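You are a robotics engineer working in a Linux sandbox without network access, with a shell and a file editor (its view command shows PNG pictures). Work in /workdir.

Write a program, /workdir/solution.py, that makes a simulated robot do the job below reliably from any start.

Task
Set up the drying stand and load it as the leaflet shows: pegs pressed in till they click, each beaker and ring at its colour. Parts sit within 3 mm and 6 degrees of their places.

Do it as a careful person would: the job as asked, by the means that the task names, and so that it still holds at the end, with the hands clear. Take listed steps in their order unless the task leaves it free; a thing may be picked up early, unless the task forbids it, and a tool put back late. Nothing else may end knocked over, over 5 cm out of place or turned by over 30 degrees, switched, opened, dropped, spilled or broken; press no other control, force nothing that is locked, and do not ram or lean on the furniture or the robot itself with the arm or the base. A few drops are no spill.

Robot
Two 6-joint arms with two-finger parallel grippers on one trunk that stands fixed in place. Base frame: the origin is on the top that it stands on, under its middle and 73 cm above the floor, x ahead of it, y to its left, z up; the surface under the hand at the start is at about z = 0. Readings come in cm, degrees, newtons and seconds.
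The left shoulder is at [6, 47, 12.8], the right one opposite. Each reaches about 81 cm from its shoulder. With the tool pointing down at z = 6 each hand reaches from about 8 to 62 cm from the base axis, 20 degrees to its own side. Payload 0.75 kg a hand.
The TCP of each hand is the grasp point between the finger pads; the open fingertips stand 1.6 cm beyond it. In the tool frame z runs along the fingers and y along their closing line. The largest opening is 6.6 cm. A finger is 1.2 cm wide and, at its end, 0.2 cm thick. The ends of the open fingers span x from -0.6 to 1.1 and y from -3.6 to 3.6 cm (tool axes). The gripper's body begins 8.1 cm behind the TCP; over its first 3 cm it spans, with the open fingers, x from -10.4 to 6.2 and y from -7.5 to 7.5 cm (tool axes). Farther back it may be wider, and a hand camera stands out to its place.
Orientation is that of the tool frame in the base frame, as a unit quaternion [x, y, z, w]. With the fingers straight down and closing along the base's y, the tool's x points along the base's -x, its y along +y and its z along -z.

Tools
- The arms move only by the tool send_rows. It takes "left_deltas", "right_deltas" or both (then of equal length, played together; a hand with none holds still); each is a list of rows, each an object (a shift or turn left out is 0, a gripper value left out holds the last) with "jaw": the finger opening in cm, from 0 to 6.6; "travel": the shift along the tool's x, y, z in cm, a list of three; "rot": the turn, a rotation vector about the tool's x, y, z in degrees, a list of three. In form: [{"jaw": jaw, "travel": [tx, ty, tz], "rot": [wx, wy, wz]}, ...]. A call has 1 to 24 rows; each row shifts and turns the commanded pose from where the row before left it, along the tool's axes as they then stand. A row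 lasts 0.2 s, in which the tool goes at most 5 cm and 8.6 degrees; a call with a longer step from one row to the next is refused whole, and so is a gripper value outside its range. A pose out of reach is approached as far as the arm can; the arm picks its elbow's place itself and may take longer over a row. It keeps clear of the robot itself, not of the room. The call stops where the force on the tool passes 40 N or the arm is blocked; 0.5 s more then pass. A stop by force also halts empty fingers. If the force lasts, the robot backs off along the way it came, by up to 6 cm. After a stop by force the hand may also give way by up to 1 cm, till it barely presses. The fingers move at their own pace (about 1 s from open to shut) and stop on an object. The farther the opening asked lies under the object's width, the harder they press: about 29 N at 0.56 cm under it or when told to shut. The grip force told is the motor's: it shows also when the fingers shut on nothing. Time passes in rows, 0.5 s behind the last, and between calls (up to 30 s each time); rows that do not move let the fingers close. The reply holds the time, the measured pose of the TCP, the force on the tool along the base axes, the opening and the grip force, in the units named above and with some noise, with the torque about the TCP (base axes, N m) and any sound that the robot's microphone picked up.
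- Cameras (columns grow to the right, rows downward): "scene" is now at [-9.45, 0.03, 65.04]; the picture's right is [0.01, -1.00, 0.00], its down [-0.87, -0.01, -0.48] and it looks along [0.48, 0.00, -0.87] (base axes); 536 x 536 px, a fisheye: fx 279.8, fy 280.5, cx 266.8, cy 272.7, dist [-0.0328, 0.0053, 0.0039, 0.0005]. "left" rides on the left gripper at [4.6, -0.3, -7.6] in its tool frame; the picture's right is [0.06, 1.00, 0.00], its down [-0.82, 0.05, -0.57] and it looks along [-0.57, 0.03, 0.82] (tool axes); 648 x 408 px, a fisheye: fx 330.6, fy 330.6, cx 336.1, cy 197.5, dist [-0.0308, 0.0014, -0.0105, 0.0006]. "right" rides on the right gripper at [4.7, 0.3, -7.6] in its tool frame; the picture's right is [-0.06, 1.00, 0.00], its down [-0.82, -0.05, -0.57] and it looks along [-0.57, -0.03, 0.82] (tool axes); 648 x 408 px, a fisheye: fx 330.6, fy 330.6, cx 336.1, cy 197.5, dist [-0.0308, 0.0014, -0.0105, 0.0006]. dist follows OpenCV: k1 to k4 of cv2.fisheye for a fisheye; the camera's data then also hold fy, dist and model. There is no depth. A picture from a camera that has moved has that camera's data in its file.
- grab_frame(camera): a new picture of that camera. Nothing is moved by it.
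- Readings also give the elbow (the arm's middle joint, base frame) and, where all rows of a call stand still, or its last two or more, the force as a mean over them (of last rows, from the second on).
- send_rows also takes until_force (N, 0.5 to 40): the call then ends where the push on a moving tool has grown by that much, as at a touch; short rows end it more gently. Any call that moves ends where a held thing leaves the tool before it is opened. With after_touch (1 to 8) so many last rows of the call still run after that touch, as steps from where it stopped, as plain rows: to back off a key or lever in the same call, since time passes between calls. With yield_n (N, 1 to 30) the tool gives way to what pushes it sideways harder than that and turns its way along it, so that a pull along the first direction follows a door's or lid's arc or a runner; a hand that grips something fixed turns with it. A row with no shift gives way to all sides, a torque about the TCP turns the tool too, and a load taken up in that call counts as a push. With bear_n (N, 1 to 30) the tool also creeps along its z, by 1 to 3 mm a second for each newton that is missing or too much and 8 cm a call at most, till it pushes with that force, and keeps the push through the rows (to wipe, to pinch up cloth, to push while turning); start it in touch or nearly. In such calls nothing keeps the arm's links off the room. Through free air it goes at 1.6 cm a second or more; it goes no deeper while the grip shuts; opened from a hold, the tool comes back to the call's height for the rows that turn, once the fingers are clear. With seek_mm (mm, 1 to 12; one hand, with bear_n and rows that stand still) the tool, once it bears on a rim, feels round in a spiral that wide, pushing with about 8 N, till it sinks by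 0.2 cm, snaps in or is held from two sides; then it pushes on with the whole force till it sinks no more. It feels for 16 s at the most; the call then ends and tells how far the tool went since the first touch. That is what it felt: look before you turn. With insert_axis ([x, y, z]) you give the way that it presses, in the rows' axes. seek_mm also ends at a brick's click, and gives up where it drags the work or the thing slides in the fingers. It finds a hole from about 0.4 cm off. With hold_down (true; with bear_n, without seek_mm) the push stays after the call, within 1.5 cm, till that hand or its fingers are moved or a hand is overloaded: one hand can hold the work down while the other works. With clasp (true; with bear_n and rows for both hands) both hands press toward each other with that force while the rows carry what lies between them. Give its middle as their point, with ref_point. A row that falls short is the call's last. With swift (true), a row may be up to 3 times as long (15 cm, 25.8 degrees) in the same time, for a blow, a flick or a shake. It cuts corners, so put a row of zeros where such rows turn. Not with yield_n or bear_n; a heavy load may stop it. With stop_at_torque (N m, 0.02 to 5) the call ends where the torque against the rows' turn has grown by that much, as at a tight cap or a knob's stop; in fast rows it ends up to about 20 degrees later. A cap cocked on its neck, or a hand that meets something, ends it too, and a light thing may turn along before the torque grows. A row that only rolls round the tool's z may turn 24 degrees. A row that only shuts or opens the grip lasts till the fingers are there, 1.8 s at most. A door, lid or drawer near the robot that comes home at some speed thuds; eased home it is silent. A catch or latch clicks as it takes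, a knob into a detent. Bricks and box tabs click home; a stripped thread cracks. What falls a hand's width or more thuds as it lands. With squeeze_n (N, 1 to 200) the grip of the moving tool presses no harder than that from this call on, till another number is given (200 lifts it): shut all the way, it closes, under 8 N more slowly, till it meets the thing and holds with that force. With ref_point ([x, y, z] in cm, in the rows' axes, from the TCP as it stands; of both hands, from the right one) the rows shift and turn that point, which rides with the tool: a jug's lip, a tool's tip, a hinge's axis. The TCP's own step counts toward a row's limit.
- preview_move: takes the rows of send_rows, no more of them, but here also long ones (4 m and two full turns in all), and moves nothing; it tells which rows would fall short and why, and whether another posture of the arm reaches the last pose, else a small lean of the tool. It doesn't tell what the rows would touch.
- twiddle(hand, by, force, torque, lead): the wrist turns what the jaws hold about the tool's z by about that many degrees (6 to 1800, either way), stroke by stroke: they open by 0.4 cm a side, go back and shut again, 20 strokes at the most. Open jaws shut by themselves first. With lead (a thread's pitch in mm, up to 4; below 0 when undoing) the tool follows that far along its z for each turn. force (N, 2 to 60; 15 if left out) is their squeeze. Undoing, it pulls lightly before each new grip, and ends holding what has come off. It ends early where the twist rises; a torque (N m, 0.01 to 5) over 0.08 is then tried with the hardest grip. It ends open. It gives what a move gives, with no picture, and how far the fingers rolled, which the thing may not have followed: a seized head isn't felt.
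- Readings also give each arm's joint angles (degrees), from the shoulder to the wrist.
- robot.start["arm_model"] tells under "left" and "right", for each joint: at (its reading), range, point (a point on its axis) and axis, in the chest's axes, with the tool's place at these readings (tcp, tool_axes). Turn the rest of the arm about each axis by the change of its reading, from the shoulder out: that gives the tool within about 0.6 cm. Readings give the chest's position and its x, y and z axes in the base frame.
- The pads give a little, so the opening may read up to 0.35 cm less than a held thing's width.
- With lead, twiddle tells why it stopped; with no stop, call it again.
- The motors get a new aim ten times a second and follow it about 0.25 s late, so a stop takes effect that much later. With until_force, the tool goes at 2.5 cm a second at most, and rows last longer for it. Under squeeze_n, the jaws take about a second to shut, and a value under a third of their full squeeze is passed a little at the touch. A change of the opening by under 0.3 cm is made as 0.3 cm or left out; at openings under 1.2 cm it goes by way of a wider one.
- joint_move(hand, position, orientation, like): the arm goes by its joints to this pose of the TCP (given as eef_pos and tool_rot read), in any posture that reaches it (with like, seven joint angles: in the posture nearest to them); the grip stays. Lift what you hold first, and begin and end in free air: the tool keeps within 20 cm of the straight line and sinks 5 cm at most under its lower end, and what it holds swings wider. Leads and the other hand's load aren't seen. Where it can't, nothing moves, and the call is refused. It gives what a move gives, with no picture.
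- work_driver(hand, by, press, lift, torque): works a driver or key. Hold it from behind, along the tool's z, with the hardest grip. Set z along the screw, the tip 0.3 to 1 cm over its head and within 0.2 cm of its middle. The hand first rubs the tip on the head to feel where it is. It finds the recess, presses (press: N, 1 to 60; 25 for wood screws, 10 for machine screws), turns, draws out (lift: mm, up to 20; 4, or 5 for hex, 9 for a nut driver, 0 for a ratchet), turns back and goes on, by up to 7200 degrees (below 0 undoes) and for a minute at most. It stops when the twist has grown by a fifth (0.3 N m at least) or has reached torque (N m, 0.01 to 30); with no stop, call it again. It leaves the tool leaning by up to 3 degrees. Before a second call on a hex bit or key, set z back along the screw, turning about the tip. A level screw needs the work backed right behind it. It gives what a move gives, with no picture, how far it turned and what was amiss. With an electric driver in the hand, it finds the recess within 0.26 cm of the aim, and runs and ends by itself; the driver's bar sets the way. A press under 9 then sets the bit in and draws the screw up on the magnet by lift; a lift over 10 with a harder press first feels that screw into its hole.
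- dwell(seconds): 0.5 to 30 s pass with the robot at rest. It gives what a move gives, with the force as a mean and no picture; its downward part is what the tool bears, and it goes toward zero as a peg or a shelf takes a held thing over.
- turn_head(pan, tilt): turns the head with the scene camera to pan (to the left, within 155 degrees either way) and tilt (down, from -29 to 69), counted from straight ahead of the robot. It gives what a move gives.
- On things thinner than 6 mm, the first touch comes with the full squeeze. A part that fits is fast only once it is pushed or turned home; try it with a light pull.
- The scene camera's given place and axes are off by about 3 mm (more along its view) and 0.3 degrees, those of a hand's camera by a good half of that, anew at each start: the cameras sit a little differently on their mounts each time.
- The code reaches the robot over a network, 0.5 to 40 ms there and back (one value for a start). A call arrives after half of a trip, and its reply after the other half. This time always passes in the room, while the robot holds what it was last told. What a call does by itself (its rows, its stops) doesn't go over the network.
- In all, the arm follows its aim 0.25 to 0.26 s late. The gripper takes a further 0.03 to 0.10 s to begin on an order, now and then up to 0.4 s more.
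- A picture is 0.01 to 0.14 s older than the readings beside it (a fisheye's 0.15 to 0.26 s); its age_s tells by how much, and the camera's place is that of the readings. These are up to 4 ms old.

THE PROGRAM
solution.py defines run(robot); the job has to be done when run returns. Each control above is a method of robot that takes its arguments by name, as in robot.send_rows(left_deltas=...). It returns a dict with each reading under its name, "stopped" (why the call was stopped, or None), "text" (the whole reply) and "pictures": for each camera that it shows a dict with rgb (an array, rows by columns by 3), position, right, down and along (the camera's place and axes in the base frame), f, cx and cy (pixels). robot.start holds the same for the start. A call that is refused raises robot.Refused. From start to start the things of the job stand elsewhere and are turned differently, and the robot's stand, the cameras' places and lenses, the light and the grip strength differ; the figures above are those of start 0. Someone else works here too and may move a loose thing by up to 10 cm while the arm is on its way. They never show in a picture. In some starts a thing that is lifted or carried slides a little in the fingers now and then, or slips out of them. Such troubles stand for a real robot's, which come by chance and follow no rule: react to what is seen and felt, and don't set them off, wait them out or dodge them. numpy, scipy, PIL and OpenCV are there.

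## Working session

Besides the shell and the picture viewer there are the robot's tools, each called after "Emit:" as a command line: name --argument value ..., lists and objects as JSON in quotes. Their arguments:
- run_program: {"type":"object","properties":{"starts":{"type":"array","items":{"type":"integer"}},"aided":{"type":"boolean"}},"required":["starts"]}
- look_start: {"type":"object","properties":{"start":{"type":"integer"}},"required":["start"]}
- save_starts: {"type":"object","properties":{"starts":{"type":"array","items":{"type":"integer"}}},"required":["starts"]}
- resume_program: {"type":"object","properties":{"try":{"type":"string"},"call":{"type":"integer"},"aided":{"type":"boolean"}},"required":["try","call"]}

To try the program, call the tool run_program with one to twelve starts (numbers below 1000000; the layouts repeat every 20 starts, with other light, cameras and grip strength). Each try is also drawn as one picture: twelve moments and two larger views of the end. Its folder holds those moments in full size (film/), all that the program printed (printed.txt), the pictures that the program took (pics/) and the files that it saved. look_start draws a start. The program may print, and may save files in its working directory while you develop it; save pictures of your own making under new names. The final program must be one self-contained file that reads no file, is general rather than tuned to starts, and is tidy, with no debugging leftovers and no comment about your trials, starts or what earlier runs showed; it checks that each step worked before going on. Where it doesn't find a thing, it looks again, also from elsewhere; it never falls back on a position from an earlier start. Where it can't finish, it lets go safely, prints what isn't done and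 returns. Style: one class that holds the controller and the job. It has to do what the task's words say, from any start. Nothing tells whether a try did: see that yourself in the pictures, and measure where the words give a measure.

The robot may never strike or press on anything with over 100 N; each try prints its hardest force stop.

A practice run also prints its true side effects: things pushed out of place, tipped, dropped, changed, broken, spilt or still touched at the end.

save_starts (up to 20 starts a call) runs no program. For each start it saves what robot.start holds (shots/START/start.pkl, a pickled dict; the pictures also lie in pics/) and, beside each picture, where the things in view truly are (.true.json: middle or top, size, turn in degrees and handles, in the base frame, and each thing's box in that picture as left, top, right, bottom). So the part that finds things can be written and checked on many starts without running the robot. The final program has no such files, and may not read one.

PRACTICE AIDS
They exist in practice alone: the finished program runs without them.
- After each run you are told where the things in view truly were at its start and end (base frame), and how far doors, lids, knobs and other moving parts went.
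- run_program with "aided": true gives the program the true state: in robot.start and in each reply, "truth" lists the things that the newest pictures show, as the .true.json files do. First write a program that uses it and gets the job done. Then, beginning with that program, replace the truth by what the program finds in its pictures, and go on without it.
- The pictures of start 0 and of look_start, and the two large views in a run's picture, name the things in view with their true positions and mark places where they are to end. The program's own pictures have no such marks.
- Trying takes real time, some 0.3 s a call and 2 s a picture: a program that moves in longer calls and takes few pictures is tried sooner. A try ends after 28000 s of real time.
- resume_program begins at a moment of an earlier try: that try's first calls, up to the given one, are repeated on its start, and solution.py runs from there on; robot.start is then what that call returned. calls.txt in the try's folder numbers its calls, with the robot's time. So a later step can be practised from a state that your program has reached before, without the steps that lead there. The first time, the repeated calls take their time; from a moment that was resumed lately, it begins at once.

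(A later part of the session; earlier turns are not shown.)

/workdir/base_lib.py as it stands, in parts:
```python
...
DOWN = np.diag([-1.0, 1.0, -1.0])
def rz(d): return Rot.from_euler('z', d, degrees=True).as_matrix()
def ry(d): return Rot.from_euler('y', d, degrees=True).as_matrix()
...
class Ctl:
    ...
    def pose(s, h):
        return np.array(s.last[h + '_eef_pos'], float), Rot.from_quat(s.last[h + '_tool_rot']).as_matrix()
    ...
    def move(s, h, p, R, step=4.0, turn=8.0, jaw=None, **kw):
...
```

View /workdir/runs/002_start0/film.png

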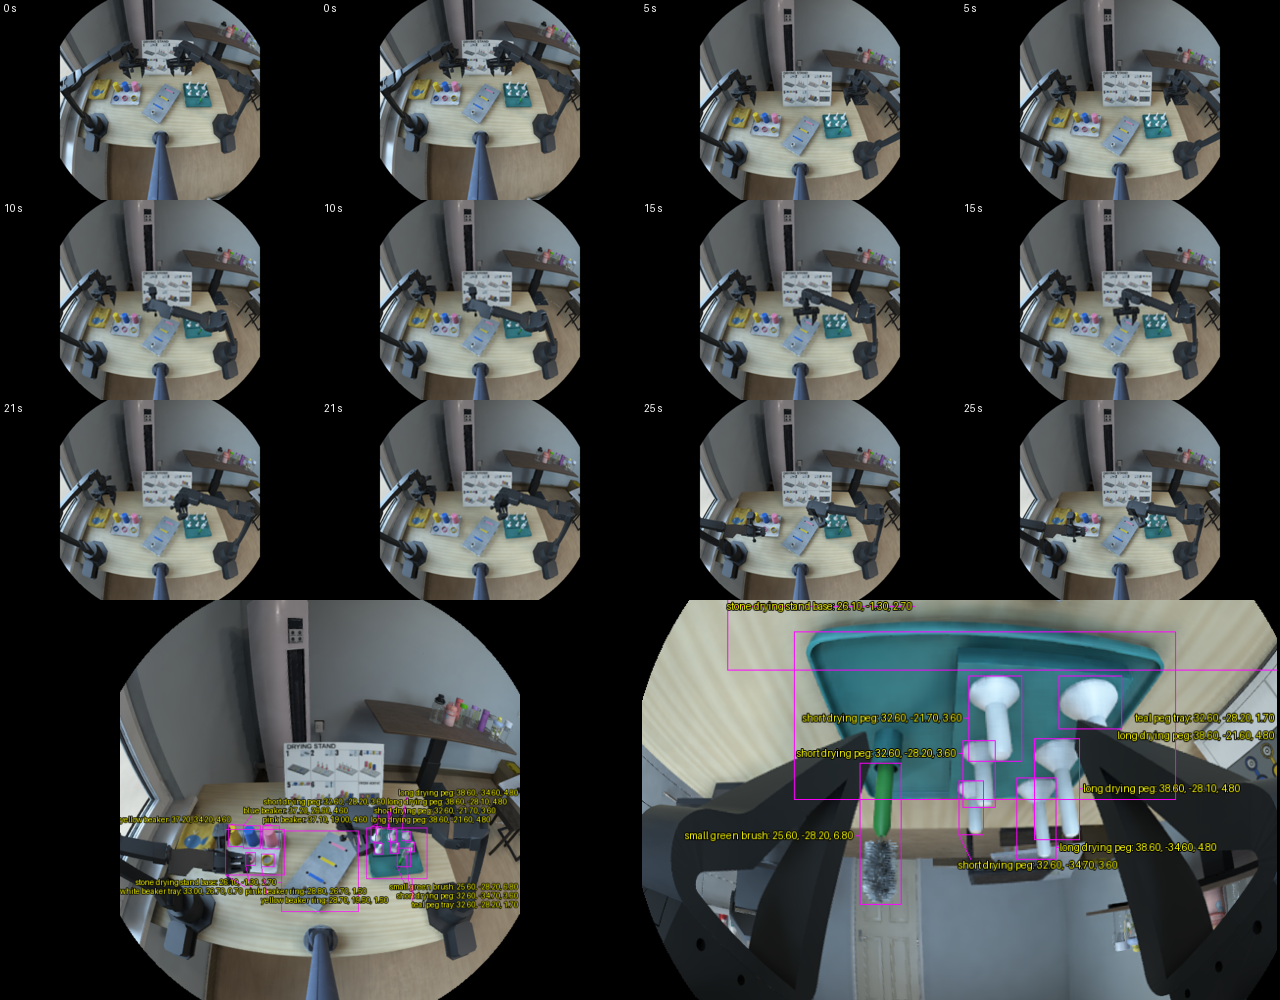

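```bash
cd /workdir; python3 -c "
import cv2, numpy as np
d='runs/002_start0/'
L=lambda n: cv2.rotate(cv2.imread(d+n+'.png'),cv2.ROTATE_180)
cv2.imwrite('v/a.png',np.vstack([np.hstack([L(f'leaf{i}') for i in (2,1,0)]),np.hstack([L(f'leaf{i}') for i in (3,4,5)])]))
cv2.imwrite('v/b.png',np.vstack([np.hstack([L(n) for n in ('base0','base1','peg0')]),np.hstack([L(n) for n in ('peg1','cup0','cup1')])]))
"
```

```text
(no output)
```

View /workdir/v/a.png

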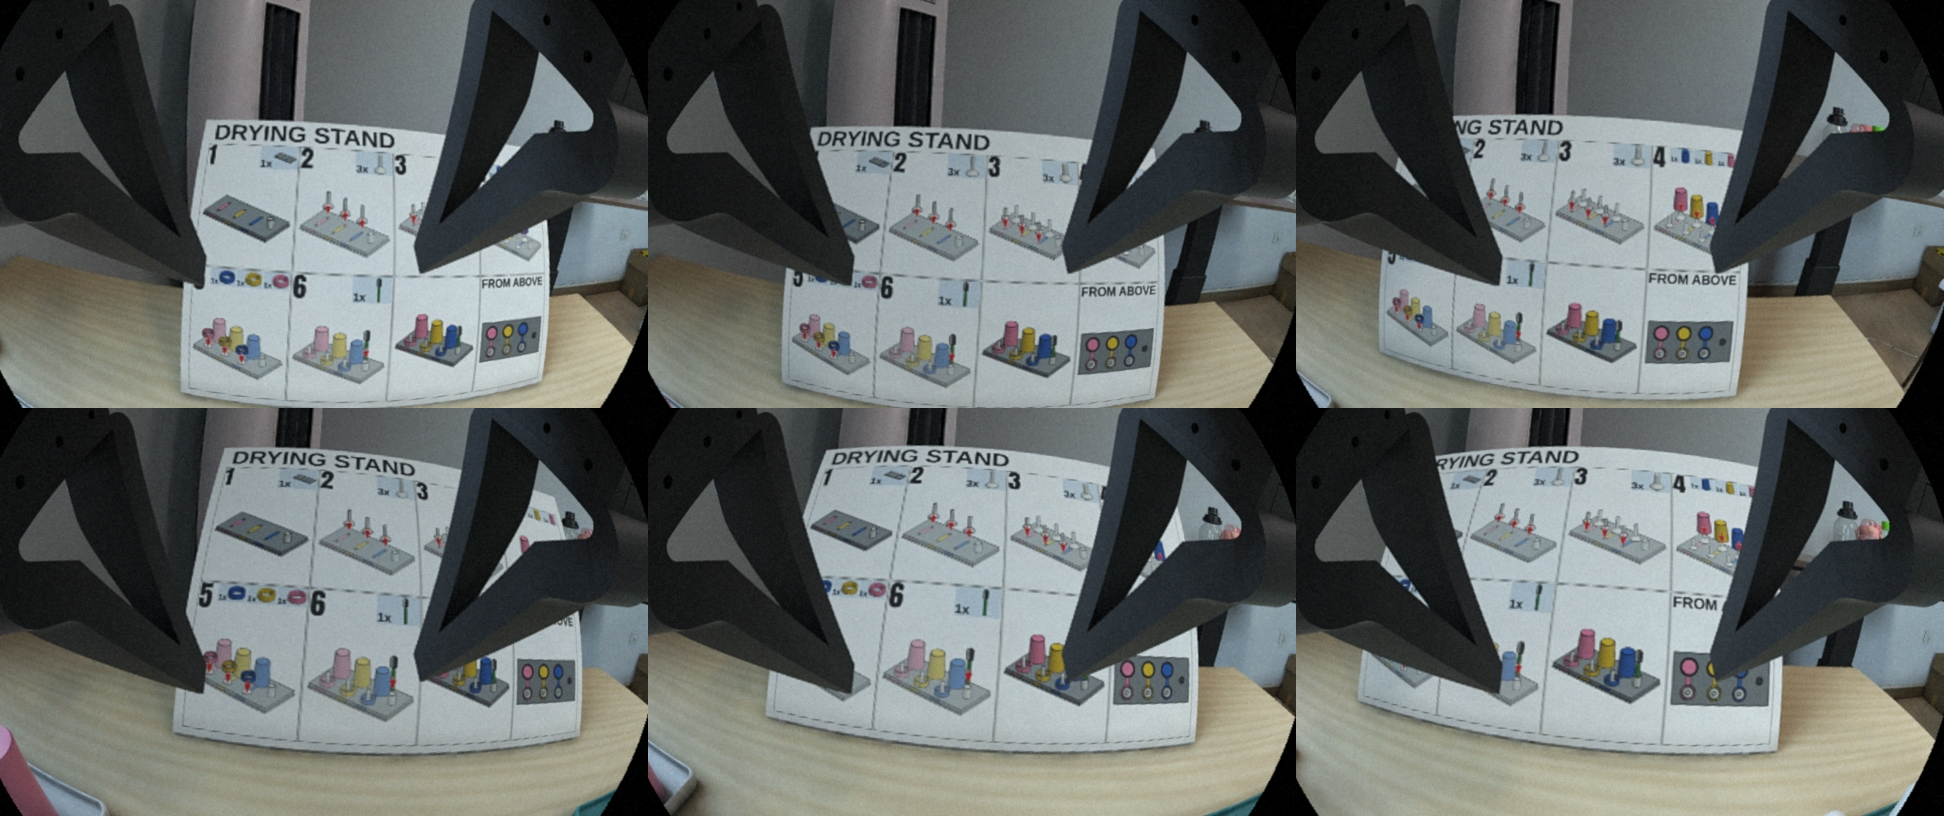

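View /workdir/v/b.png

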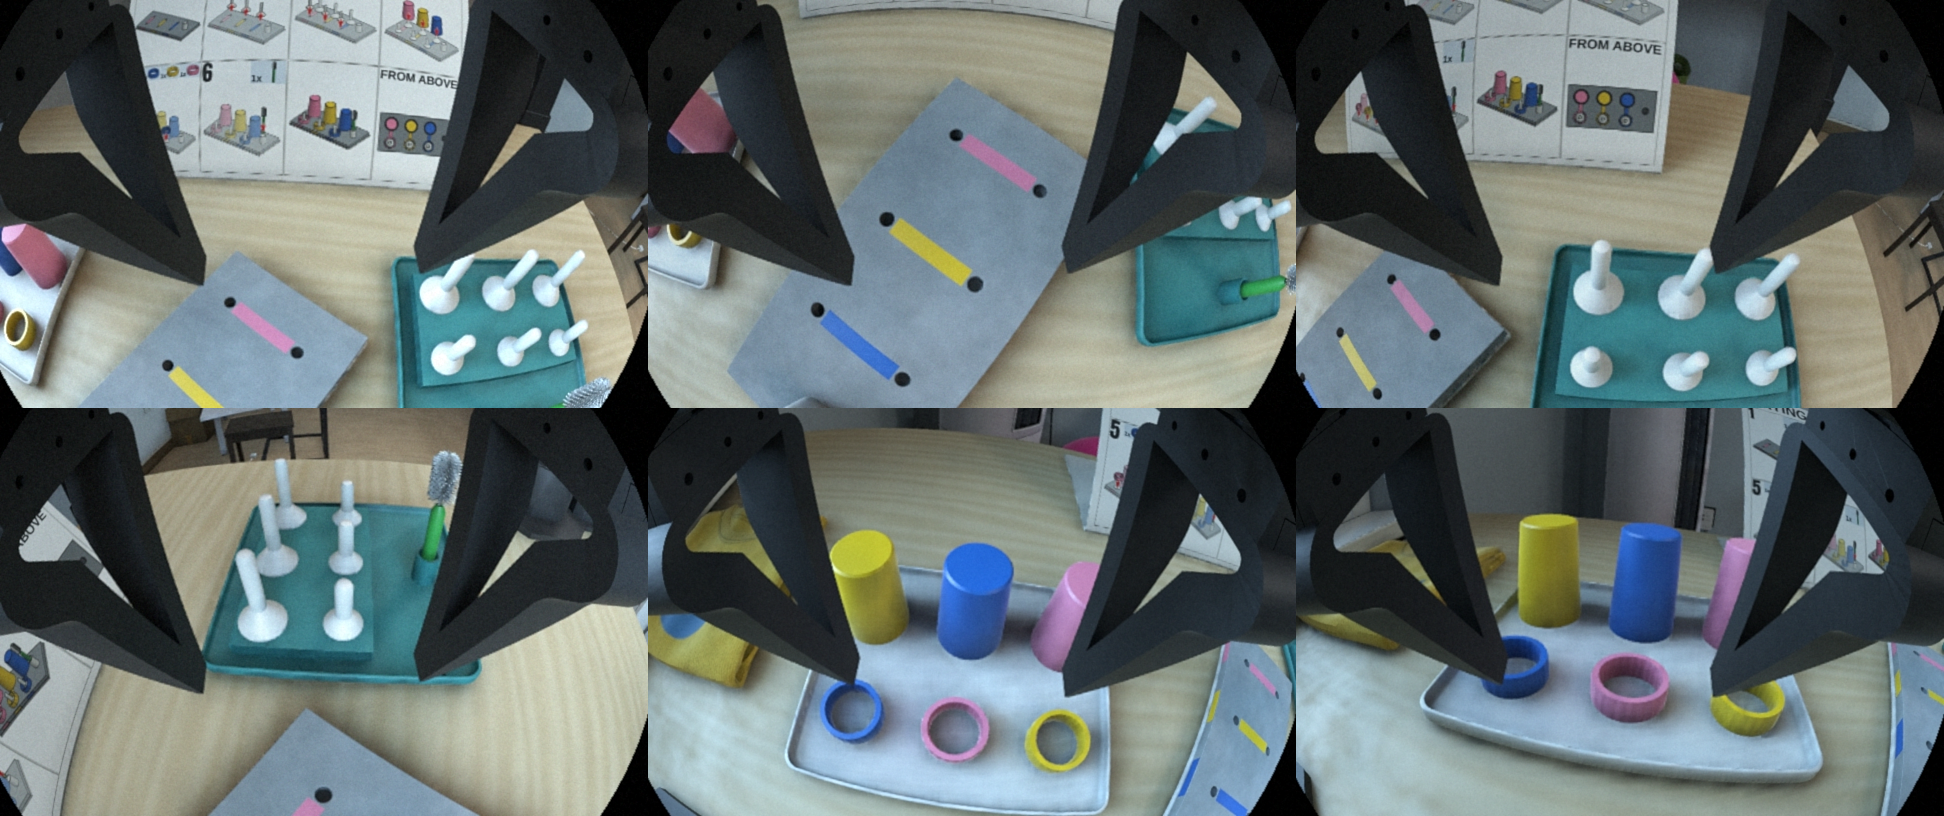

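```bash
cd /workdir; python3 -c "
import cv2, numpy as np
d='runs/002_start0/'
L=lambda n: cv2.rotate(cv2.imread(d+n+'.png'),cv2.ROTATE_180)
def Z(n,x,y,w=130,h=130): return cv2.resize(L(n)[y:y+h,x:x+w],None,fx=4,fy=4,interpolation=cv2.INTER_CUBIC)
cv2.imwrite('v/a.png',np.vstack([np.hstack([Z('leaf3',200,50),Z('leaf4',240,50),Z('leaf5',255,50),Z('leaf0',340,140)]),np.hstack([Z('leaf2',175,260),Z('leaf4',225,185),Z('leaf5',245,185),Z('leaf0',335,270)])]))
"
```

```text
(no output)
```

View /workdir/v/a.png

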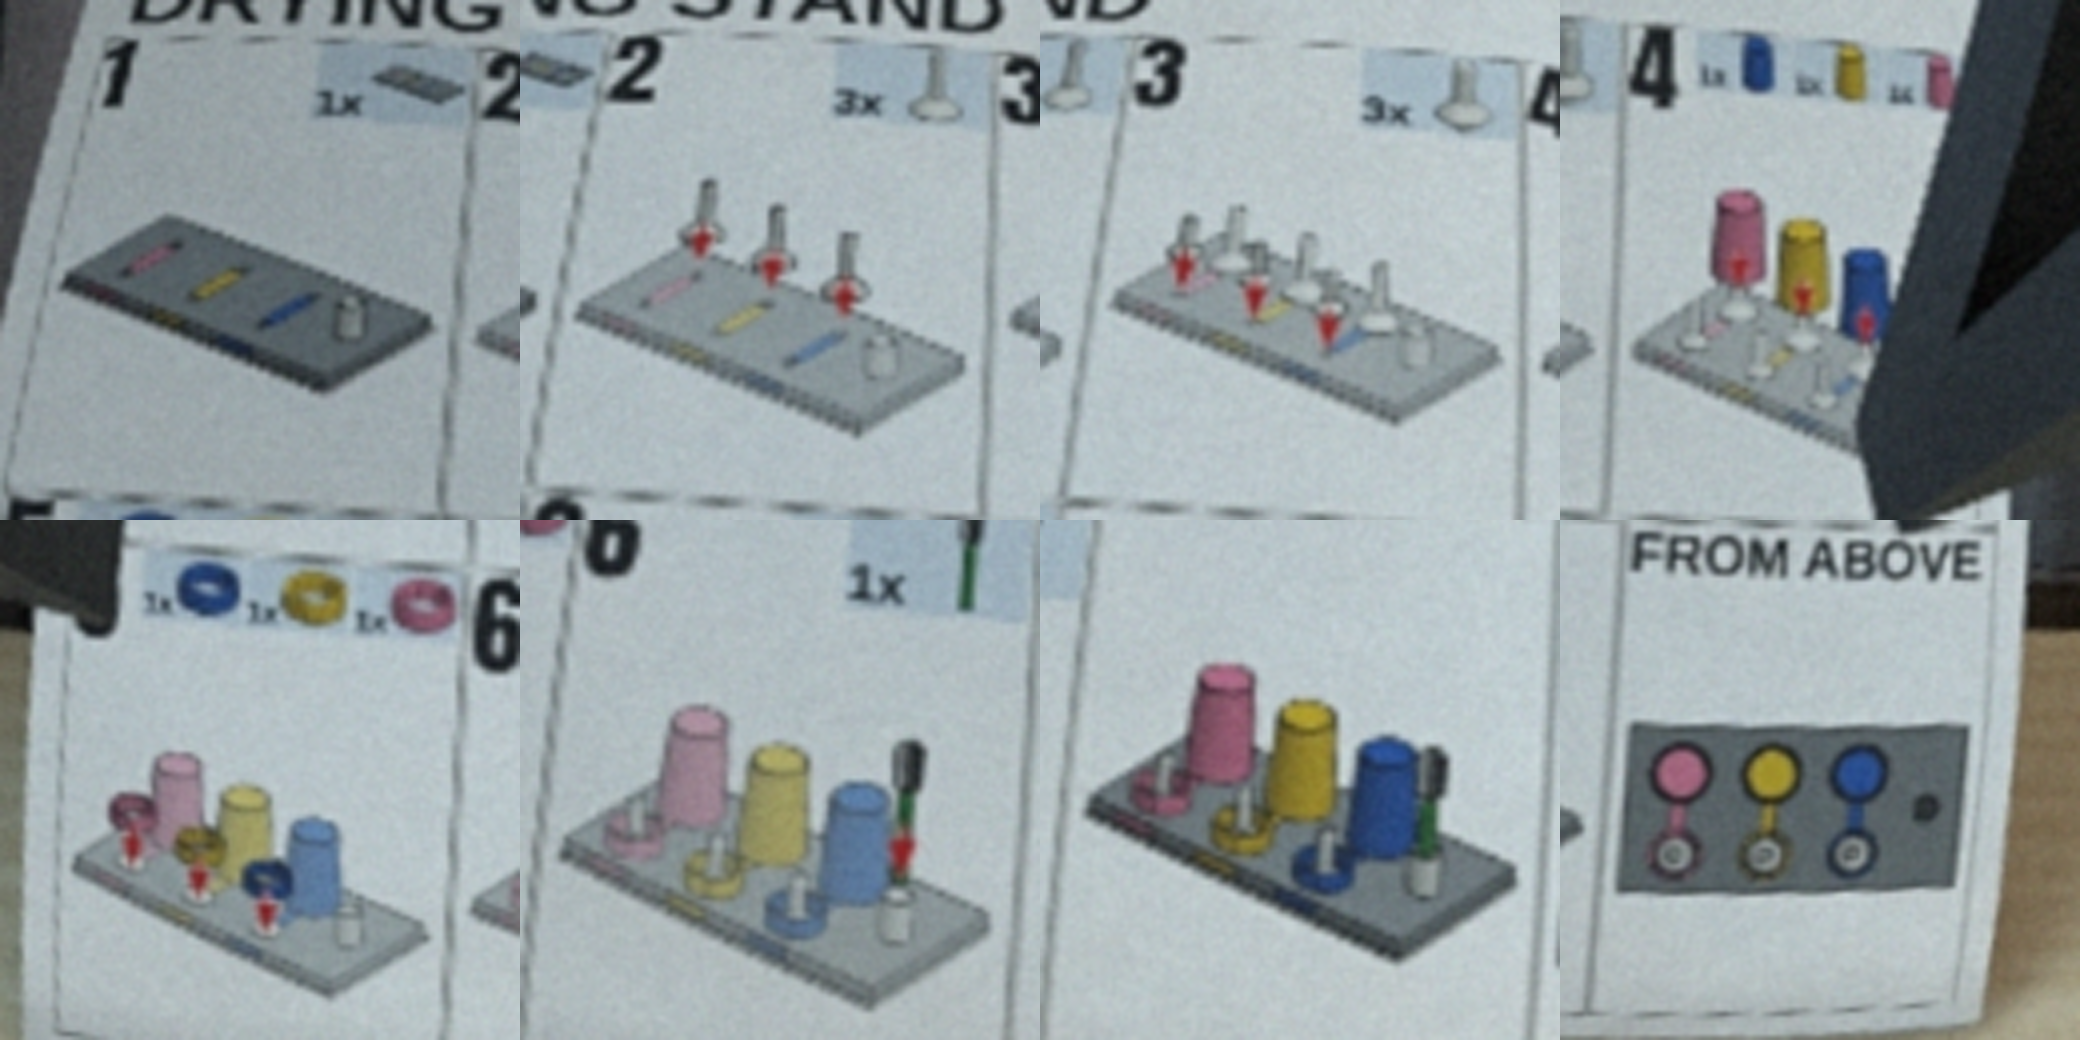

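```bash
cd /workdir; cat > reach.py <<'EOF'
import json, numpy as np
for s in range(20):
    t=json.load(open(f'shots/{s}/pics/000_scene.true.json'))['things'][0]
    c=np.array(t['centre'][:2]); a=np.radians(t['yaw']); X=np.array([np.cos(a),np.sin(a)]); Y=np.array([-X[1],X[0]])
    P=[c+x*X+y*Y for y in (3.3,-3.3) for x in (-10,-2.5,5)]+[c+11*X]
    print(s,t['yaw'],'R',[int(round(np.linalg.norm(p-[6,-47]))) for p in P],'L',[int(round(np.linalg.norm(p-[6,47]))) for p in P])
EOF
python3 reach.py
cat > devlog.py <<'EOF'

class Logged:
    def __init__(s, robot):
        s._r = robot; s.start = robot.start; s.Refused = robot.Refused
        s._f = open('log.pkl', 'wb'); s._n = 0
        s._put('start', {}, robot.start)
    def _put(s, name, kw, r):
        import pickle
        d = {k: v for k, v in r.items() if k != 'pictures'}
        d['pictures'] = {c: {k: v for k, v in p.items() if k != 'rgb'} for c, p in r.get('pictures', {}).items()}
        pickle.dump((s._n, name, kw, d), s._f); s._f.flush()
    def __getattr__(s, name):
        f = getattr(s._r, name)
        def call(**kw):
            r = f(**kw); s._n += 1
            s._put(name, kw, r)
            return r
        return call
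EOF
cat base_lib.py devlog.py > solution.py; cat >> solution.py <<'EOF'

def run(robot):
    robot = Logged(robot)
    c = Ctl(robot)
    T = robot.start['truth'][0]
    B = np.array(T['centre'][:2] + [1.8])
    snap = lambda cam: robot.grab_frame(camera=cam)
    c.move('left', [25, 32, 28], DOWN)
    c.move('right', [25, -32, 28], DOWN)
    robot.turn_head(pan=0, tilt=60); snap('scene')
    rng = np.random.default_rng(1)
    for h, sg in (('right', -1), ('left', 1)):
        sh = np.array([6, 47 * sg])
        rad = np.degrees(np.arctan2(*(B[:2] - sh)[::-1]))
        k = 0
        while k < 28:
            az = rad + rng.uniform(-110, 110); tilt = rng.uniform(-25, 25); z = rng.uniform(10, 22)
            R = rz(az) @ ry(-tilt) @ DOWN
            d = (z - 1.8) * np.tan(np.radians(tilt + 12)) - 1
            p = B + [0, 0, z - 1.8] - d * np.array([np.cos(np.radians(az)), np.sin(np.radians(az)), 0]) + np.r_[rng.normal(size=2), 0] * 2
            w = p - 20 * R[:, 2] - np.r_[sh, 12.8]
            if np.linalg.norm(w) > 58 or p[0] < 14 or p[0] > 40: continue
            if abs(p[1]) > 9 and z < 16: continue
            k += 1
            c.cmd[h] = c.pose(h)
            c.move(h, p, R)
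            c.last = robot.dwell(seconds=0.5)
            snap(h)
        c.cmd[h] = c.pose(h)
        c.move(h, [25, 10 * sg, 26], DOWN)
        c.move(h, [25, 32 * sg, 28], DOWN)
    c.move('left', [27, 18, 24], rz(-90) @ ry(-55) @ DOWN)
    for az in (90, 45, 0):
        c.move('right', [27, -6, 20], rz(az) @ DOWN)
        robot.dwell(seconds=0.5); snap('left')
    c.move('right', [27, -6, 20], DOWN, jaw=1.0)
    robot.dwell(seconds=1.5); snap('left'); snap('right')
    c.move('right', [27, -6, 20], rz(90) @ DOWN)
    robot.dwell(seconds=0.5); snap('left'); snap('scene')
EOF
```

```text
0 148.0 R [46, 46, 48, 53, 53, 54, 53] L [62, 56, 50, 59, 53, 46, 44]
1 -25.0 R [58, 57, 58, 51, 51, 51, 56] L [42, 48, 54, 47, 52, 58, 61]
2 85.0 R [45, 52, 59, 49, 55, 62, 66] L [62, 56, 49, 65, 59, 54, 47]
3 164.0 R [54, 52, 51, 60, 58, 58, 54] L [59, 54, 49, 55, 49, 44, 43]
4 -149.0 R [60, 53, 47, 63, 57, 50, 44] L [58, 57, 58, 51, 51, 51, 56]
5 -174.0 R [56, 51, 46, 61, 55, 51, 45] L [66, 63, 60, 61, 57, 54, 56]
6 35.0 R [45, 51, 58, 41, 48, 55, 62] L [53, 51, 50, 59, 57, 56, 53]
7 143.0 R [48, 48, 49, 54, 55, 56, 54] L [65, 58, 51, 62, 55, 48, 44]
8 165.0 R [57, 55, 53, 63, 61, 60, 56] L [59, 53, 48, 55, 49, 44, 42]
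9 -14.0 R [52, 53, 55, 45, 47, 49, 54] L [48, 52, 57, 53, 57, 62, 64]
10 85.0 R [47, 54, 60, 51, 57, 63, 67] L [63, 56, 50, 66, 60, 55, 48]
11 -171.0 R [55, 50, 45, 60, 55, 50, 45] L [63, 60, 58, 57, 54, 52, 54]
12 -159.0 R [58, 52, 47, 62, 57, 52, 45] L [56, 54, 54, 49, 48, 47, 51]
13 -161.0 R [56, 50, 44, 60, 54, 49, 43] L [60, 58, 58, 53, 52, 51, 55]
14 30.0 R [48, 53, 59, 43, 49, 55, 62] L [48, 46, 45, 54, 53, 52, 49]
15 -156.0 R [61, 54, 48, 64, 58, 52, 45] L [60, 58, 58, 53, 52, 51, 55]
16 -6.0 R [50, 52, 55, 44, 46, 49, 55] L [49, 52, 56, 55, 58, 62, 63]
17 -27.0 R [60, 59, 59, 53, 52, 52, 56] L [40, 46, 52, 44, 50, 56, 59]
18 -30.0 R [57, 55, 55, 50, 49, 48, 52] L [42, 48, 54, 46, 52, 58, 61]
19 24.0 R [48, 54, 60, 44, 50, 56, 63] L [52, 52, 53, 59, 59, 60, 58]
```

Emit:
run_program --starts '[0,12]' --aided true

```text
start 0: the program ran to its end; ended at 241 s after 194 calls; force stops 0; side effects: none; picture: runs/003_start0/film.png
truly, at the start (base frame, cm): stone drying stand base middle [26.1, -1.3, 2.7], turned 148.0 degrees; pink beaker middle [37.1, 19.0, 4.6], turned -90.0 degrees; pink beaker ring middle [28.8, 26.7, 1.5], turned -90.0 degrees; yellow beaker middle [37.2, 34.2, 4.6], turned -90.0 degrees; yellow beaker ring middle [28.7, 19.5, 1.5], turned -90.0 degrees; blue beaker middle [37.2, 26.6, 4.6], turned -90.0 degrees; blue beaker ring middle [28.8, 33.9, 1.5], turned -90.0 degrees; small green brush middle [25.6, -28.2, 6.8], turned -90.0 degrees; long drying peg middle [38.6, -21.6, 4.8], turned -90.0 degrees; short drying peg middle [32.6, -21.7, 3.6], turned -90.0 degrees; long drying peg middle [38.6, -28.1, 4.8], turned -90.0 degrees; short drying peg middle [32.6, -28.2, 3.6], turned -90.0 degrees; long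 drying peg middle [38.6, -34.6, 4.8], turned -90.0 degrees; short drying peg middle [32.6, -34.7, 3.6], turned -90.0 degrees; white beaker tray middle [33.0, 26.7, 0.7], turned -90.0 degrees; teal peg tray middle [32.6, -28.2, 1.7], turned -90.0 degrees
truly, at the end (base frame, cm): stone drying stand base middle [26.1, -1.3, 2.7], turned 148.0 degrees; pink beaker middle [37.1, 19.0, 4.6], turned -90.0 degrees; pink beaker ring middle [28.8, 26.7, 1.5], turned -90.0 degrees; yellow beaker middle [37.2, 34.2, 4.6], turned -90.0 degrees; yellow beaker ring middle [28.7, 19.5, 1.5], turned -90.0 degrees; blue beaker middle [37.2, 26.6, 4.6], turned -90.0 degrees; blue beaker ring middle [28.8, 33.9, 1.5], turned -90.0 degrees; small green brush middle [25.6, -28.2, 6.8], turned -90.0 degrees; long drying peg middle [38.6, -21.6, 4.8], turned -90.0 degrees; short drying peg middle [32.6, -21.7, 3.6], turned -90.0 degrees; long drying peg middle [38.6, -28.1, 4.8], turned -90.0 degrees; short drying peg middle [32.6, -28.2, 3.6], turned -90.0 degrees; long drying peg middle [38.6, -34.6, 4.8], turned -90.0 degrees; short drying peg middle [32.6, -34.7, 3.6], turned -90.0 degrees; white beaker tray middle [33.0, 26.7, 0.7], turned -90.0 degrees; teal peg tray middle [32.6, -28.2, 1.7], turned -90.0 degrees
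[] 1.85
move left [19.63  4.04 15.5 ] err [ 0.27 -0.11 -0.46] [ 0.78  0.46 -0.42] F [3.1, -11.2, 1.3] None [] 1.25
move left [26.24  2.54 17.44] err [-0.25  0.27  0.56] [-0.71 -0.37  0.4 ] F [-6.2, 12.5, -5.1] None [] 0.93
move left [26.23 -1.53 10.56] err [0.17 0.   0.02] [ 0.2  -0.38  0.09] F [-7.0, 15.0, -3.0] None [] 1.35
move left [27.61  1.26 19.67] err [-0.15 -0.2  -1.43] [ 1.2   0.91 -0.94] F [1.1, -1.0, -6.0] None [] 0.94
move left [23.67 -4.21 11.52] err [0.36 0.04 1.5 ] [-1.26 -0.73  0.49] F [-3.9, 17.0, -4.0] None [] 2.03
move left [22.62 -0.66 16.49] err [-0.08 -0.11 -1.4 ] [1.45 0.34 0.51] F [0.5, -1.5, -5.5] None [] 1.44
move left [28.15  4.95 16.18] err [ 0.22 -0.05  0.61] [-0.61  0.02  0.05] F [7.9, -12.0, 1.4] None [] 1.25
move left [23.85  2.65 12.45] err [-0.18  0.22  0.66] [-0.73 -0.51 -0.22] F [-5.1, 11.8, -3.7] None [] 0.73
move left [29.85  8.45 19.75] err [ 0.38 -0.2  -0.66] [0.51 0.1  0.22] F [6.4, -9.6, 0.0] None [] 0.64
move left [25.88  1.36 17.37] err [-0.37  0.12  0.62] [-0.59 -0.28 -0.81] F [-7.3, 16.3, -5.7] None [] 0.89
move left [27.36  3.11 14.61] err [ 0.2  -0.09 -0.7 ] [1.37 0.16 0.48] F [6.1, -14.4, 1.2] None [] 0.59
move left [28.16  4.   15.6 ] err [-0.04  0.06 -0.05] [-0.19  0.03 -0.11] F [7.8, -12.3, 1.3] None [] 1.02
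move left [25.02  2.52 16.5 ] err [-0.06  0.11  0.84] [-1.04 -0.2  -0.04] F [-4.8, 15.1, -5.0] None [] 0.96
move left [28.63  2.4  17.37] err [-0.04 -0.17 -1.  ] [ 1.08  0.56 -0.83] F [11.0, -16.5, 4.2] None [] 2.81
move left [31.32  6.74 18.72] err [-0.11  0.16 -0.02] [-0.05  0.29  0.41] F [-2.3, 1.0, -6.8] None [] 2.78
move left [23.69  1.01 15.  ] err [0.08 0.07 0.92] [-0.84 -0.91 -0.16] F [-5.6, 14.8, -4.3] None [] 1.8
move left [25 10 26] err [ 0.06 -0.49 -0.81] [ 0.57  0.34 -0.34] F [3.7, -7.0, -0.7] None [] 0.82
move left [25 32 28] err [ 0.15 -0.33 -0.09] [-0.34 -0.11  0.23] F [5.4, -5.2, 3.6] None [] 1.35
move left [27 18 24] err [-0.02 -0.04  0.22] [-0.56 -0.83  0.34] F [-0.1, -2.0, 3.2] None [] 1.89
move right [27 -6 20] err [-0.08 -0.37  0.55] [ 0.41 -0.24 -0.16] F [-4.9, -10.4, -5.0] None [] 1.75
move right [27 -6 20] err [-0.04 -0.34  0.6 ] [ 0.32 -0.49  0.39] F [-4.5, -8.0, -3.4] None [] 1.08
move right [27 -6 20] err [-0.09 -0.26  0.63] [ 0.34 -0.34  0.46] F [-4.9, -9.9, -4.3] None [] 1.01
move right [27 -6 20] err [-0.09 -0.26  0.63] [ 0.34 -0.34  0.46] F [-4.5, -9.7, -4.1] None [] 0.71
move right [27 -6 20] err [-0.02 -0.2   0.6 ] [ 0.41 -0.57  0.  ] F [0.1, -0.9, 1.2] None [] 1.96

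start 12: the program ran to its end; ended at 220 s after 194 calls; force stops 0; side effects: none; picture: runs/003_start12/film.png
truly, at the start (base frame, cm): stone drying stand base middle [27.6, 0.9, 2.7], turned -159.0 degrees; pink beaker middle [37.5, 20.6, 4.6], turned -90.0 degrees; pink beaker ring middle [29.1, 28.2, 1.5], turned -90.0 degrees; yellow beaker middle [37.6, 35.8, 4.6], turned -90.0 degrees; yellow beaker ring middle [29.1, 21.0, 1.5], turned -90.0 degrees; blue beaker middle [37.5, 28.2, 4.6], turned -90.0 degrees; blue beaker ring middle [29.2, 35.4, 1.5], turned -90.0 degrees; small green brush middle [26.2, -26.9, 6.8], turned -90.0 degrees; long drying peg middle [39.3, -20.4, 4.8], turned -90.0 degrees; short drying peg middle [33.3, -20.4, 3.6], turned -90.0 degrees; long drying peg middle [39.2, -26.9, 4.8], turned -90.0 degrees; short drying peg middle [33.2, -26.9, 3.6], turned -90.0 degrees; long drying peg middle [39.2, -33.4, 4.8], turned -90.0 degrees; short drying peg middle [33.2, -33.4, 3.6], turned -90.0 degrees; white beaker tray middle [33.3, 28.2, 0.7], turned -90.0 degrees; teal peg tray middle [33.2, -26.9, 1.7], turned -90.0 degrees
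truly, at the end (base frame, cm): stone drying stand base middle [27.6, 0.9, 2.7], turned -159.0 degrees; pink beaker middle [37.5, 20.6, 4.6], turned -90.0 degrees; pink beaker ring middle [29.1, 28.2, 1.5], turned -90.0 degrees; yellow beaker middle [37.6, 35.8, 4.6], turned -90.0 degrees; yellow beaker ring middle [29.1, 21.0, 1.5], turned -90.0 degrees; blue beaker middle [37.5, 28.2, 4.6], turned -90.0 degrees; blue beaker ring middle [29.2, 35.4, 1.5], turned -90.0 degrees; small green brush middle [26.2, -26.9, 6.8], turned -90.0 degrees; long drying peg middle [39.3, -20.4, 4.8], turned -90.0 degrees; short drying peg middle [33.3, -20.4, 3.6], turned -90.0 degrees; long drying peg middle [39.2, -26.9, 4.8], turned -90.0 degrees; short drying peg middle [33.2, -26.9, 3.6], turned -90.0 degrees; long drying peg middle [39.2, -33.4, 4.8], turned -90.0 degrees; short drying peg middle [33.2, -33.4, 3.6], turned -90.0 degrees; white beaker tray middle [33.3, 28.2, 0.7], turned -90.0 degrees; teal peg tray middle [33.2, -26.9, 1.7], turned -90.0 degrees

move left [27.6   4.75 17.44] err [-0.12  0.4   0.5 ] [-0.62  0.09  0.23] F [-5.7, 11.3, -5.0] None [] 1.02
move left [27.7   0.75 10.56] err [0.28 0.04 0.08] [ 0.22 -0.11  0.37] F [-8.6, 13.9, -2.5] None [] 1.41
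move left [28.95  3.54 19.67] err [-0.23 -0.3  -1.42] [ 1.34  0.82 -0.77] F [4.2, -8.3, -2.3] None [] 1.03
move left [25.18 -2.15 11.52] err [0.22 0.15 1.2 ] [-1.16 -0.54  0.3 ] F [-5.4, 14.6, -2.6] None [] 1.97
move left [24.05  1.51 16.49] err [-0.14 -0.11 -1.41] [ 1.38  0.01 -0.16] F [2.0, -2.6, -5.3] None [] 1.27
move left [29.32  7.31 16.18] err [ 0.18 -0.02  0.62] [-0.49  0.11  0.13] F [9.4, -11.3, 1.3] None [] 1.18
move left [29.07  2.29 17.48] err [-0.09  0.14  0.8 ] [-1.18 -0.27  0.11] F [-8.1, 15.5, -6.5] None [] 1.05
move left [25.22  4.86 12.45] err [ 0.31 -0.03 -0.78] [1.73 0.18 0.38] F [6.7, -12.2, -1.1] None [] 0.71
move left [30.86 10.71 19.75] err [0.07 0.1  0.03] [-0.57 -0.28  0.03] F [7.4, -8.0, -0.4] None [] 0.65
move left [27.35  3.55 17.37] err [-0.19  0.09  0.78] [-0.78  0.02 -0.34] F [-7.4, 14.3, -5.4] None [] 0.97
move left [28.72  5.26 14.61] err [ 0.01 -0.2  -0.9 ] [ 1.02  0.66 -0.09] F [8.2, -13.8, 0.4] None [] 0.62
move left [29.4   6.29 15.6 ] err [-0.06 -0.03 -0.07] [ 0.12 -0.04  0.29] F [3.7, -6.0, -3.0] None [] 0.88
move left [26.53  4.71 16.5 ] err [-0.09  0.22  0.8 ] [-1.21 -0.29  0.11] F [-5.9, 13.3, -4.2] None [] 0.83
move left [30.07  4.67 17.37] err [ 0.05 -0.29 -1.1 ] [ 1.21  0.51 -0.9 ] F [11.0, -14.8, 2.3] None [] 2.65
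move left [32.43  9.27 18.72] err [-0.08  0.23  0.15] [-0.36  0.13  0.33] F [-1.2, 0.3, -5.2] None [] 2.56
move left [25.17  3.17 15.  ] err [0.13 0.08 0.81] [-0.51 -0.89 -0.09] F [-5.9, 13.4, -4.3] None [] 1.92
move left [25 10 26] err [-0.06 -0.27 -0.99] [ 1.03  0.92 -0.46] F [0.3, -1.4, -4.8] None [] 0.99
move left [25 32 28] err [ 0.17 -0.33 -0.28] [-0.34  0.46  0.11] F [5.6, -4.8, 3.4] None [] 1.11
move left [27 18 24] err [-0.1   0.01  0.2 ] [-0.63 -0.69  0.08] F [0.3, -1.0, 4.2] None [] 1.89
move right [27 -6 20] err [-0.19 -0.25 -0.06] [ 0.    0.   -0.08] F [-5.4, -12.2, -5.4] None [] 2.03
move right [27 -6 20] err [-0.13 -0.2  -0.01] [ 0.04 -0.11  0.39] F [-5.1, -9.3, -3.5] None [] 0.99
move right [27 -6 20] err [-0.13 -0.21 -0.01] [ 0.   -0.11  0.46] F [-4.9, -8.9, -2.8] None [] 1.03
move right [27 -6 20] err [-0.13 -0.21 -0.01] [ 0.   -0.11  0.  ] F [-3.3, -9.4, -3.3] None [] 0.98
move right [27 -6 20] err [-0.13 -0.19 -0.03] [-0.08  0.08  0.  ] F [-5.7, -9.6, -3.6] None [] 1.76
```

```bash
cd /workdir; ls runs/003_start0/pics | grep png | tr '\n' ' '; cat > mont.py <<'EOF'
import sys, cv2, numpy as np
def mont(files, out, cols=3, scale=1.0, rot=True, labels=None):
    ims=[]
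    for i,f in enumerate(files):
        im=cv2.imread(f) if isinstance(f,str) else f
        if rot and im.shape[:2]==(408,648): im=cv2.rotate(im,cv2.ROTATE_180)
        if scale!=1: im=cv2.resize(im,None,fx=scale,fy=scale,interpolation=cv2.INTER_CUBIC if scale>1 else cv2.INTER_AREA)
        im=im.copy()
        lab = labels[i] if labels else (f.split('/')[-1][:-4] if isinstance(f,str) else str(i))
        cv2.putText(im,lab,(5,20),0,0.6,(0,255,255),2)
        ims.append(im)
    H=max(i.shape[0] for i in ims); W=max(i.shape[1] for i in ims)
    ims=[cv2.copyMakeBorder(i,0,H-i.shape[0],0,W-i.shape[1],0) for i in ims]
    while len(ims)%cols: ims.append(ims[0]*0)
    cv2.imwrite(out,np.vstack([np.hstack(ims[i:i+cols]) for i in range(0,len(ims),cols)]))
if __name__=='__main__':
    mont(sys.argv[3:],'v/a.png',int(sys.argv[1]),float(sys.argv[2]))
EOF
python3 mont.py 3 1 $(ls runs/003_start0/pics/*.png | tail -7 | head -6)
```

```text
000_left.png 000_right.png 000_scene.png 004_scene.png 007_right.png 011_right.png 014_right.png 018_right.png 021_right.png 025_right.png 029_right.png 032_right.png 036_right.png 040_right.png 043_right.png 047_right.png 051_right.png 055_right.png 059_right.png 062_right.png 066_right.png 069_right.png 073_right.png 077_right.png 081_right.png 084_right.png 088_right.png 091_right.png 095_right.png 099_right.png 102_right.png 106_right.png 112_left.png 116_left.png 119_left.png 123_left.png 126_left.png 129_left.png 133_left.png 136_left.png 140_left.png 143_left.png 147_left.png 150_left.png 154_left.png 157_left.png 160_left.png 164_left.png 167_left.png 170_left.png 174_left.png 177_left.png 180_left.png 183_left.png 187_left.png 190_left.png 193_left.png 197_left.png 200_left.png 203_left.png 210_left.png 214_left.png 217_left.png 220_left.png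 221_right.png 224_left.png 225_scene.png 
```

View /workdir/v/a.png

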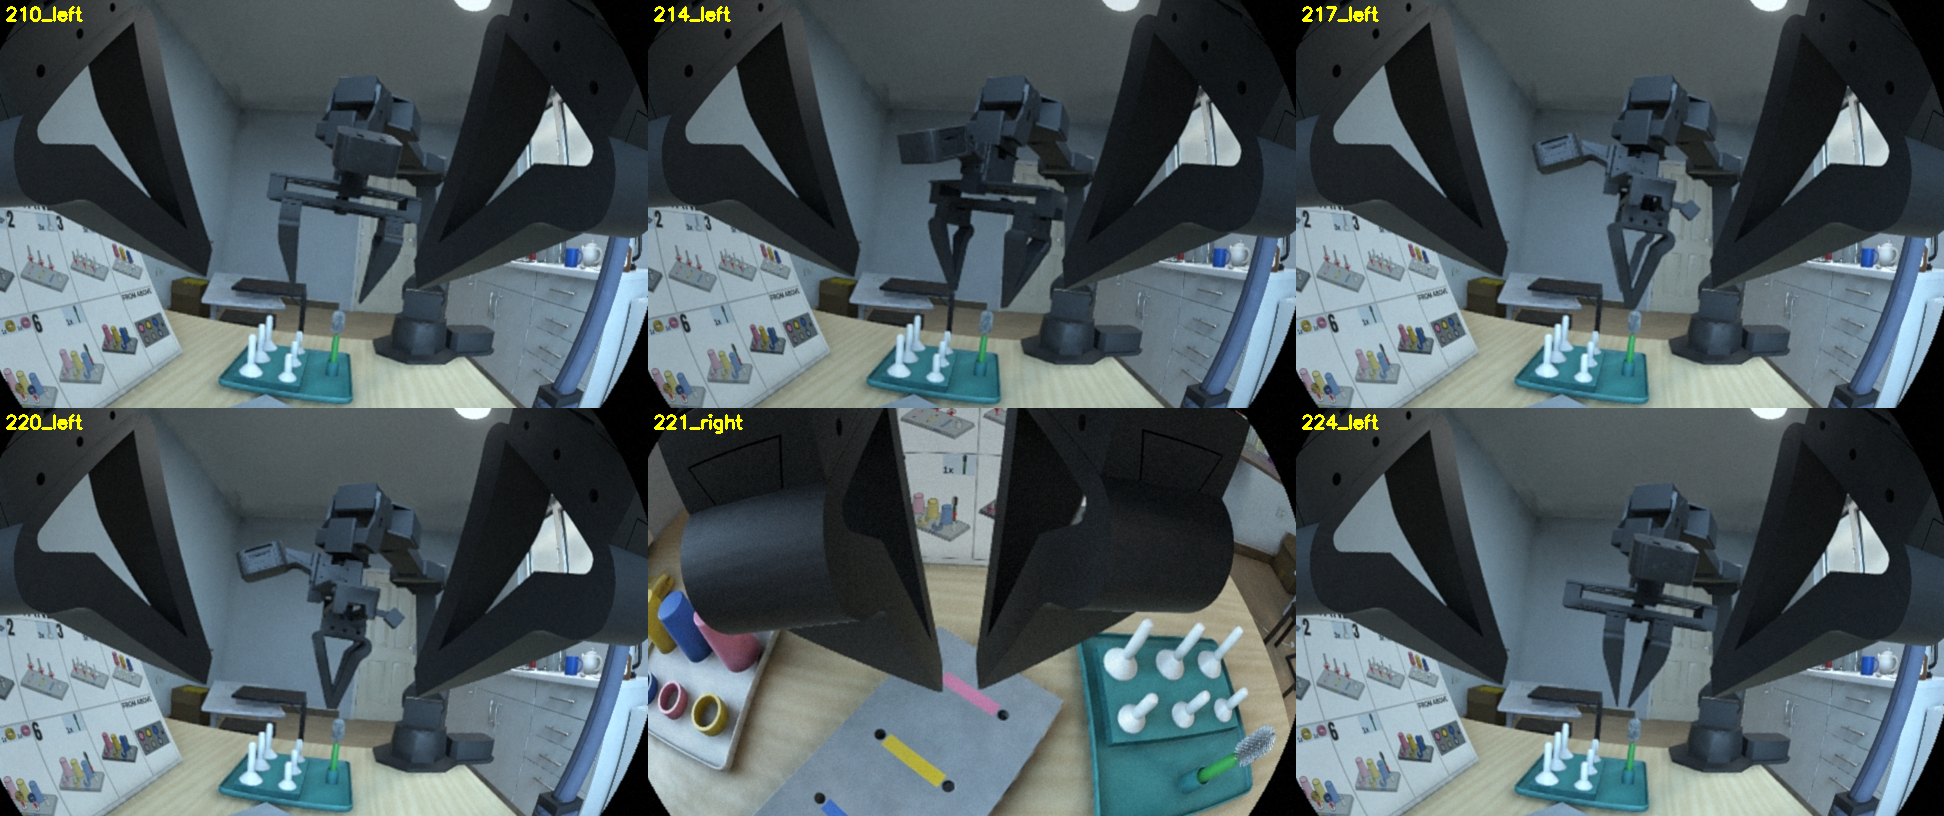

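```bash
cd /workdir; cat > an.py <<'EOF'
import pickle, json, glob, os, numpy as np, cv2
from scipy.spatial.transform import Rotation as Rot
np.set_printoptions(precision=2, suppress=True, linewidth=170)
def loadlog(run):
    out=[]
    with open(f'{run}/log.pkl','rb') as f:
        while True:
            try: out.append(pickle.load(f))
            except EOFError: break
    return out
def frames(run):
    """(cam, picture dict, last readings, file) for each grab"""
    log=loadlog(run); files=sorted(glob.glob(f'{run}/pics/*.png'), key=lambda f:int(os.path.basename(f).split('_')[0])); files=[f for f in files if not os.path.basename(f).startswith('000')]
    out=[]; last=log[0][3]; k=0
    for n,name,kw,d in log[1:]:
        if name=='grab_frame':
            cam=kw['camera']; p=dict(d['pictures'][cam])
            while not files[k].endswith(cam+'.png'): k+=1
            p['rgb']=cv2.imread(files[k])[:,:,::-1].copy(); out.append((cam,p,last,files[k],d.get('truth'))); k+=1
        elif 'left_eef_pos' in d: last=d
    return out
def camR(p):
    R=np.array([p['right'],p['down'],p['along']],float).T
    u,_,v=np.linalg.svd(R); return u@v
def proj(p,Pc):
    Pc=np.asarray(Pc,float); r=np.hypot(Pc[...,0],Pc[...,1]); th=np.arctan2(r,Pc[...,2]); k=p['dist']; t2=th*th
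    d=th*(1+t2*(k[0]+t2*(k[1]+t2*(k[2]+t2*k[3]))))/np.maximum(r,1e-9)
    return np.stack([p['cx']+p['f']*d*Pc[...,0],p['cy']+p['fy']*d*Pc[...,1]],-1)
def ray(p,uv):
    uv=np.asarray(uv,float); x=(uv[...,0]-p['cx'])/p['f']; y=(uv[...,1]-p['cy'])/p['fy']; d=np.hypot(x,y); th=d.copy(); k=p['dist']
    for _ in range(12):
        t2=th*th; th=d/(1+t2*(k[0]+t2*(k[1]+t2*(k[2]+t2*k[3]))))
    s=np.sin(th)/np.maximum(d,1e-9)
    return np.stack([x*s,y*s,np.cos(th)],-1)
def rz(d): return Rot.from_euler('z', d, degrees=True).as_matrix()
def ry(d): return Rot.from_euler('y', d, degrees=True).as_matrix()
def rx(d): return Rot.from_euler('x', d, degrees=True).as_matrix()
def tool(last,h): return np.array(last[h+'_eef_pos'],float),Rot.from_quat(last[h+'_tool_rot']).as_matrix()
EOF
python3 mont.py 6 0.5 $(ls runs/003_start0/pics/*right.png | head -29 | tail -28) 
cat > t1.py <<'EOF'
from an import *
# rectified view of the base from the scene camera over all starts
acc=[]
for s in range(20):
    d=pickle.load(open(f'shots/{s}/start.pkl','rb')); p=d['pictures']['scene']
    t=json.load(open(f'shots/{s}/pics/000_scene.true.json'))['things'][0]
    X,Y=np.meshgrid(np.arange(-17,17,.05),np.arange(9,-9,-.05))
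    P=np.stack([X,Y,0*X+1.8],-1)@rz(t['yaw']).T+np.r_[t['centre'][:2],0]
    uv=proj(p,(P-p['position'])@camR(p)).astype(np.float32)
    acc.append(cv2.remap(p['rgb'],uv[...,0],uv[...,1],cv2.INTER_CUBIC))
m=np.mean(acc,0).astype(np.uint8)
cv2.imwrite('v/b.png',np.vstack([np.hstack([m,acc[1]]),np.hstack([acc[2],acc[3]])])[:,:,::-1])
EOF
python3 t1.py
```

```text
(no output)
```

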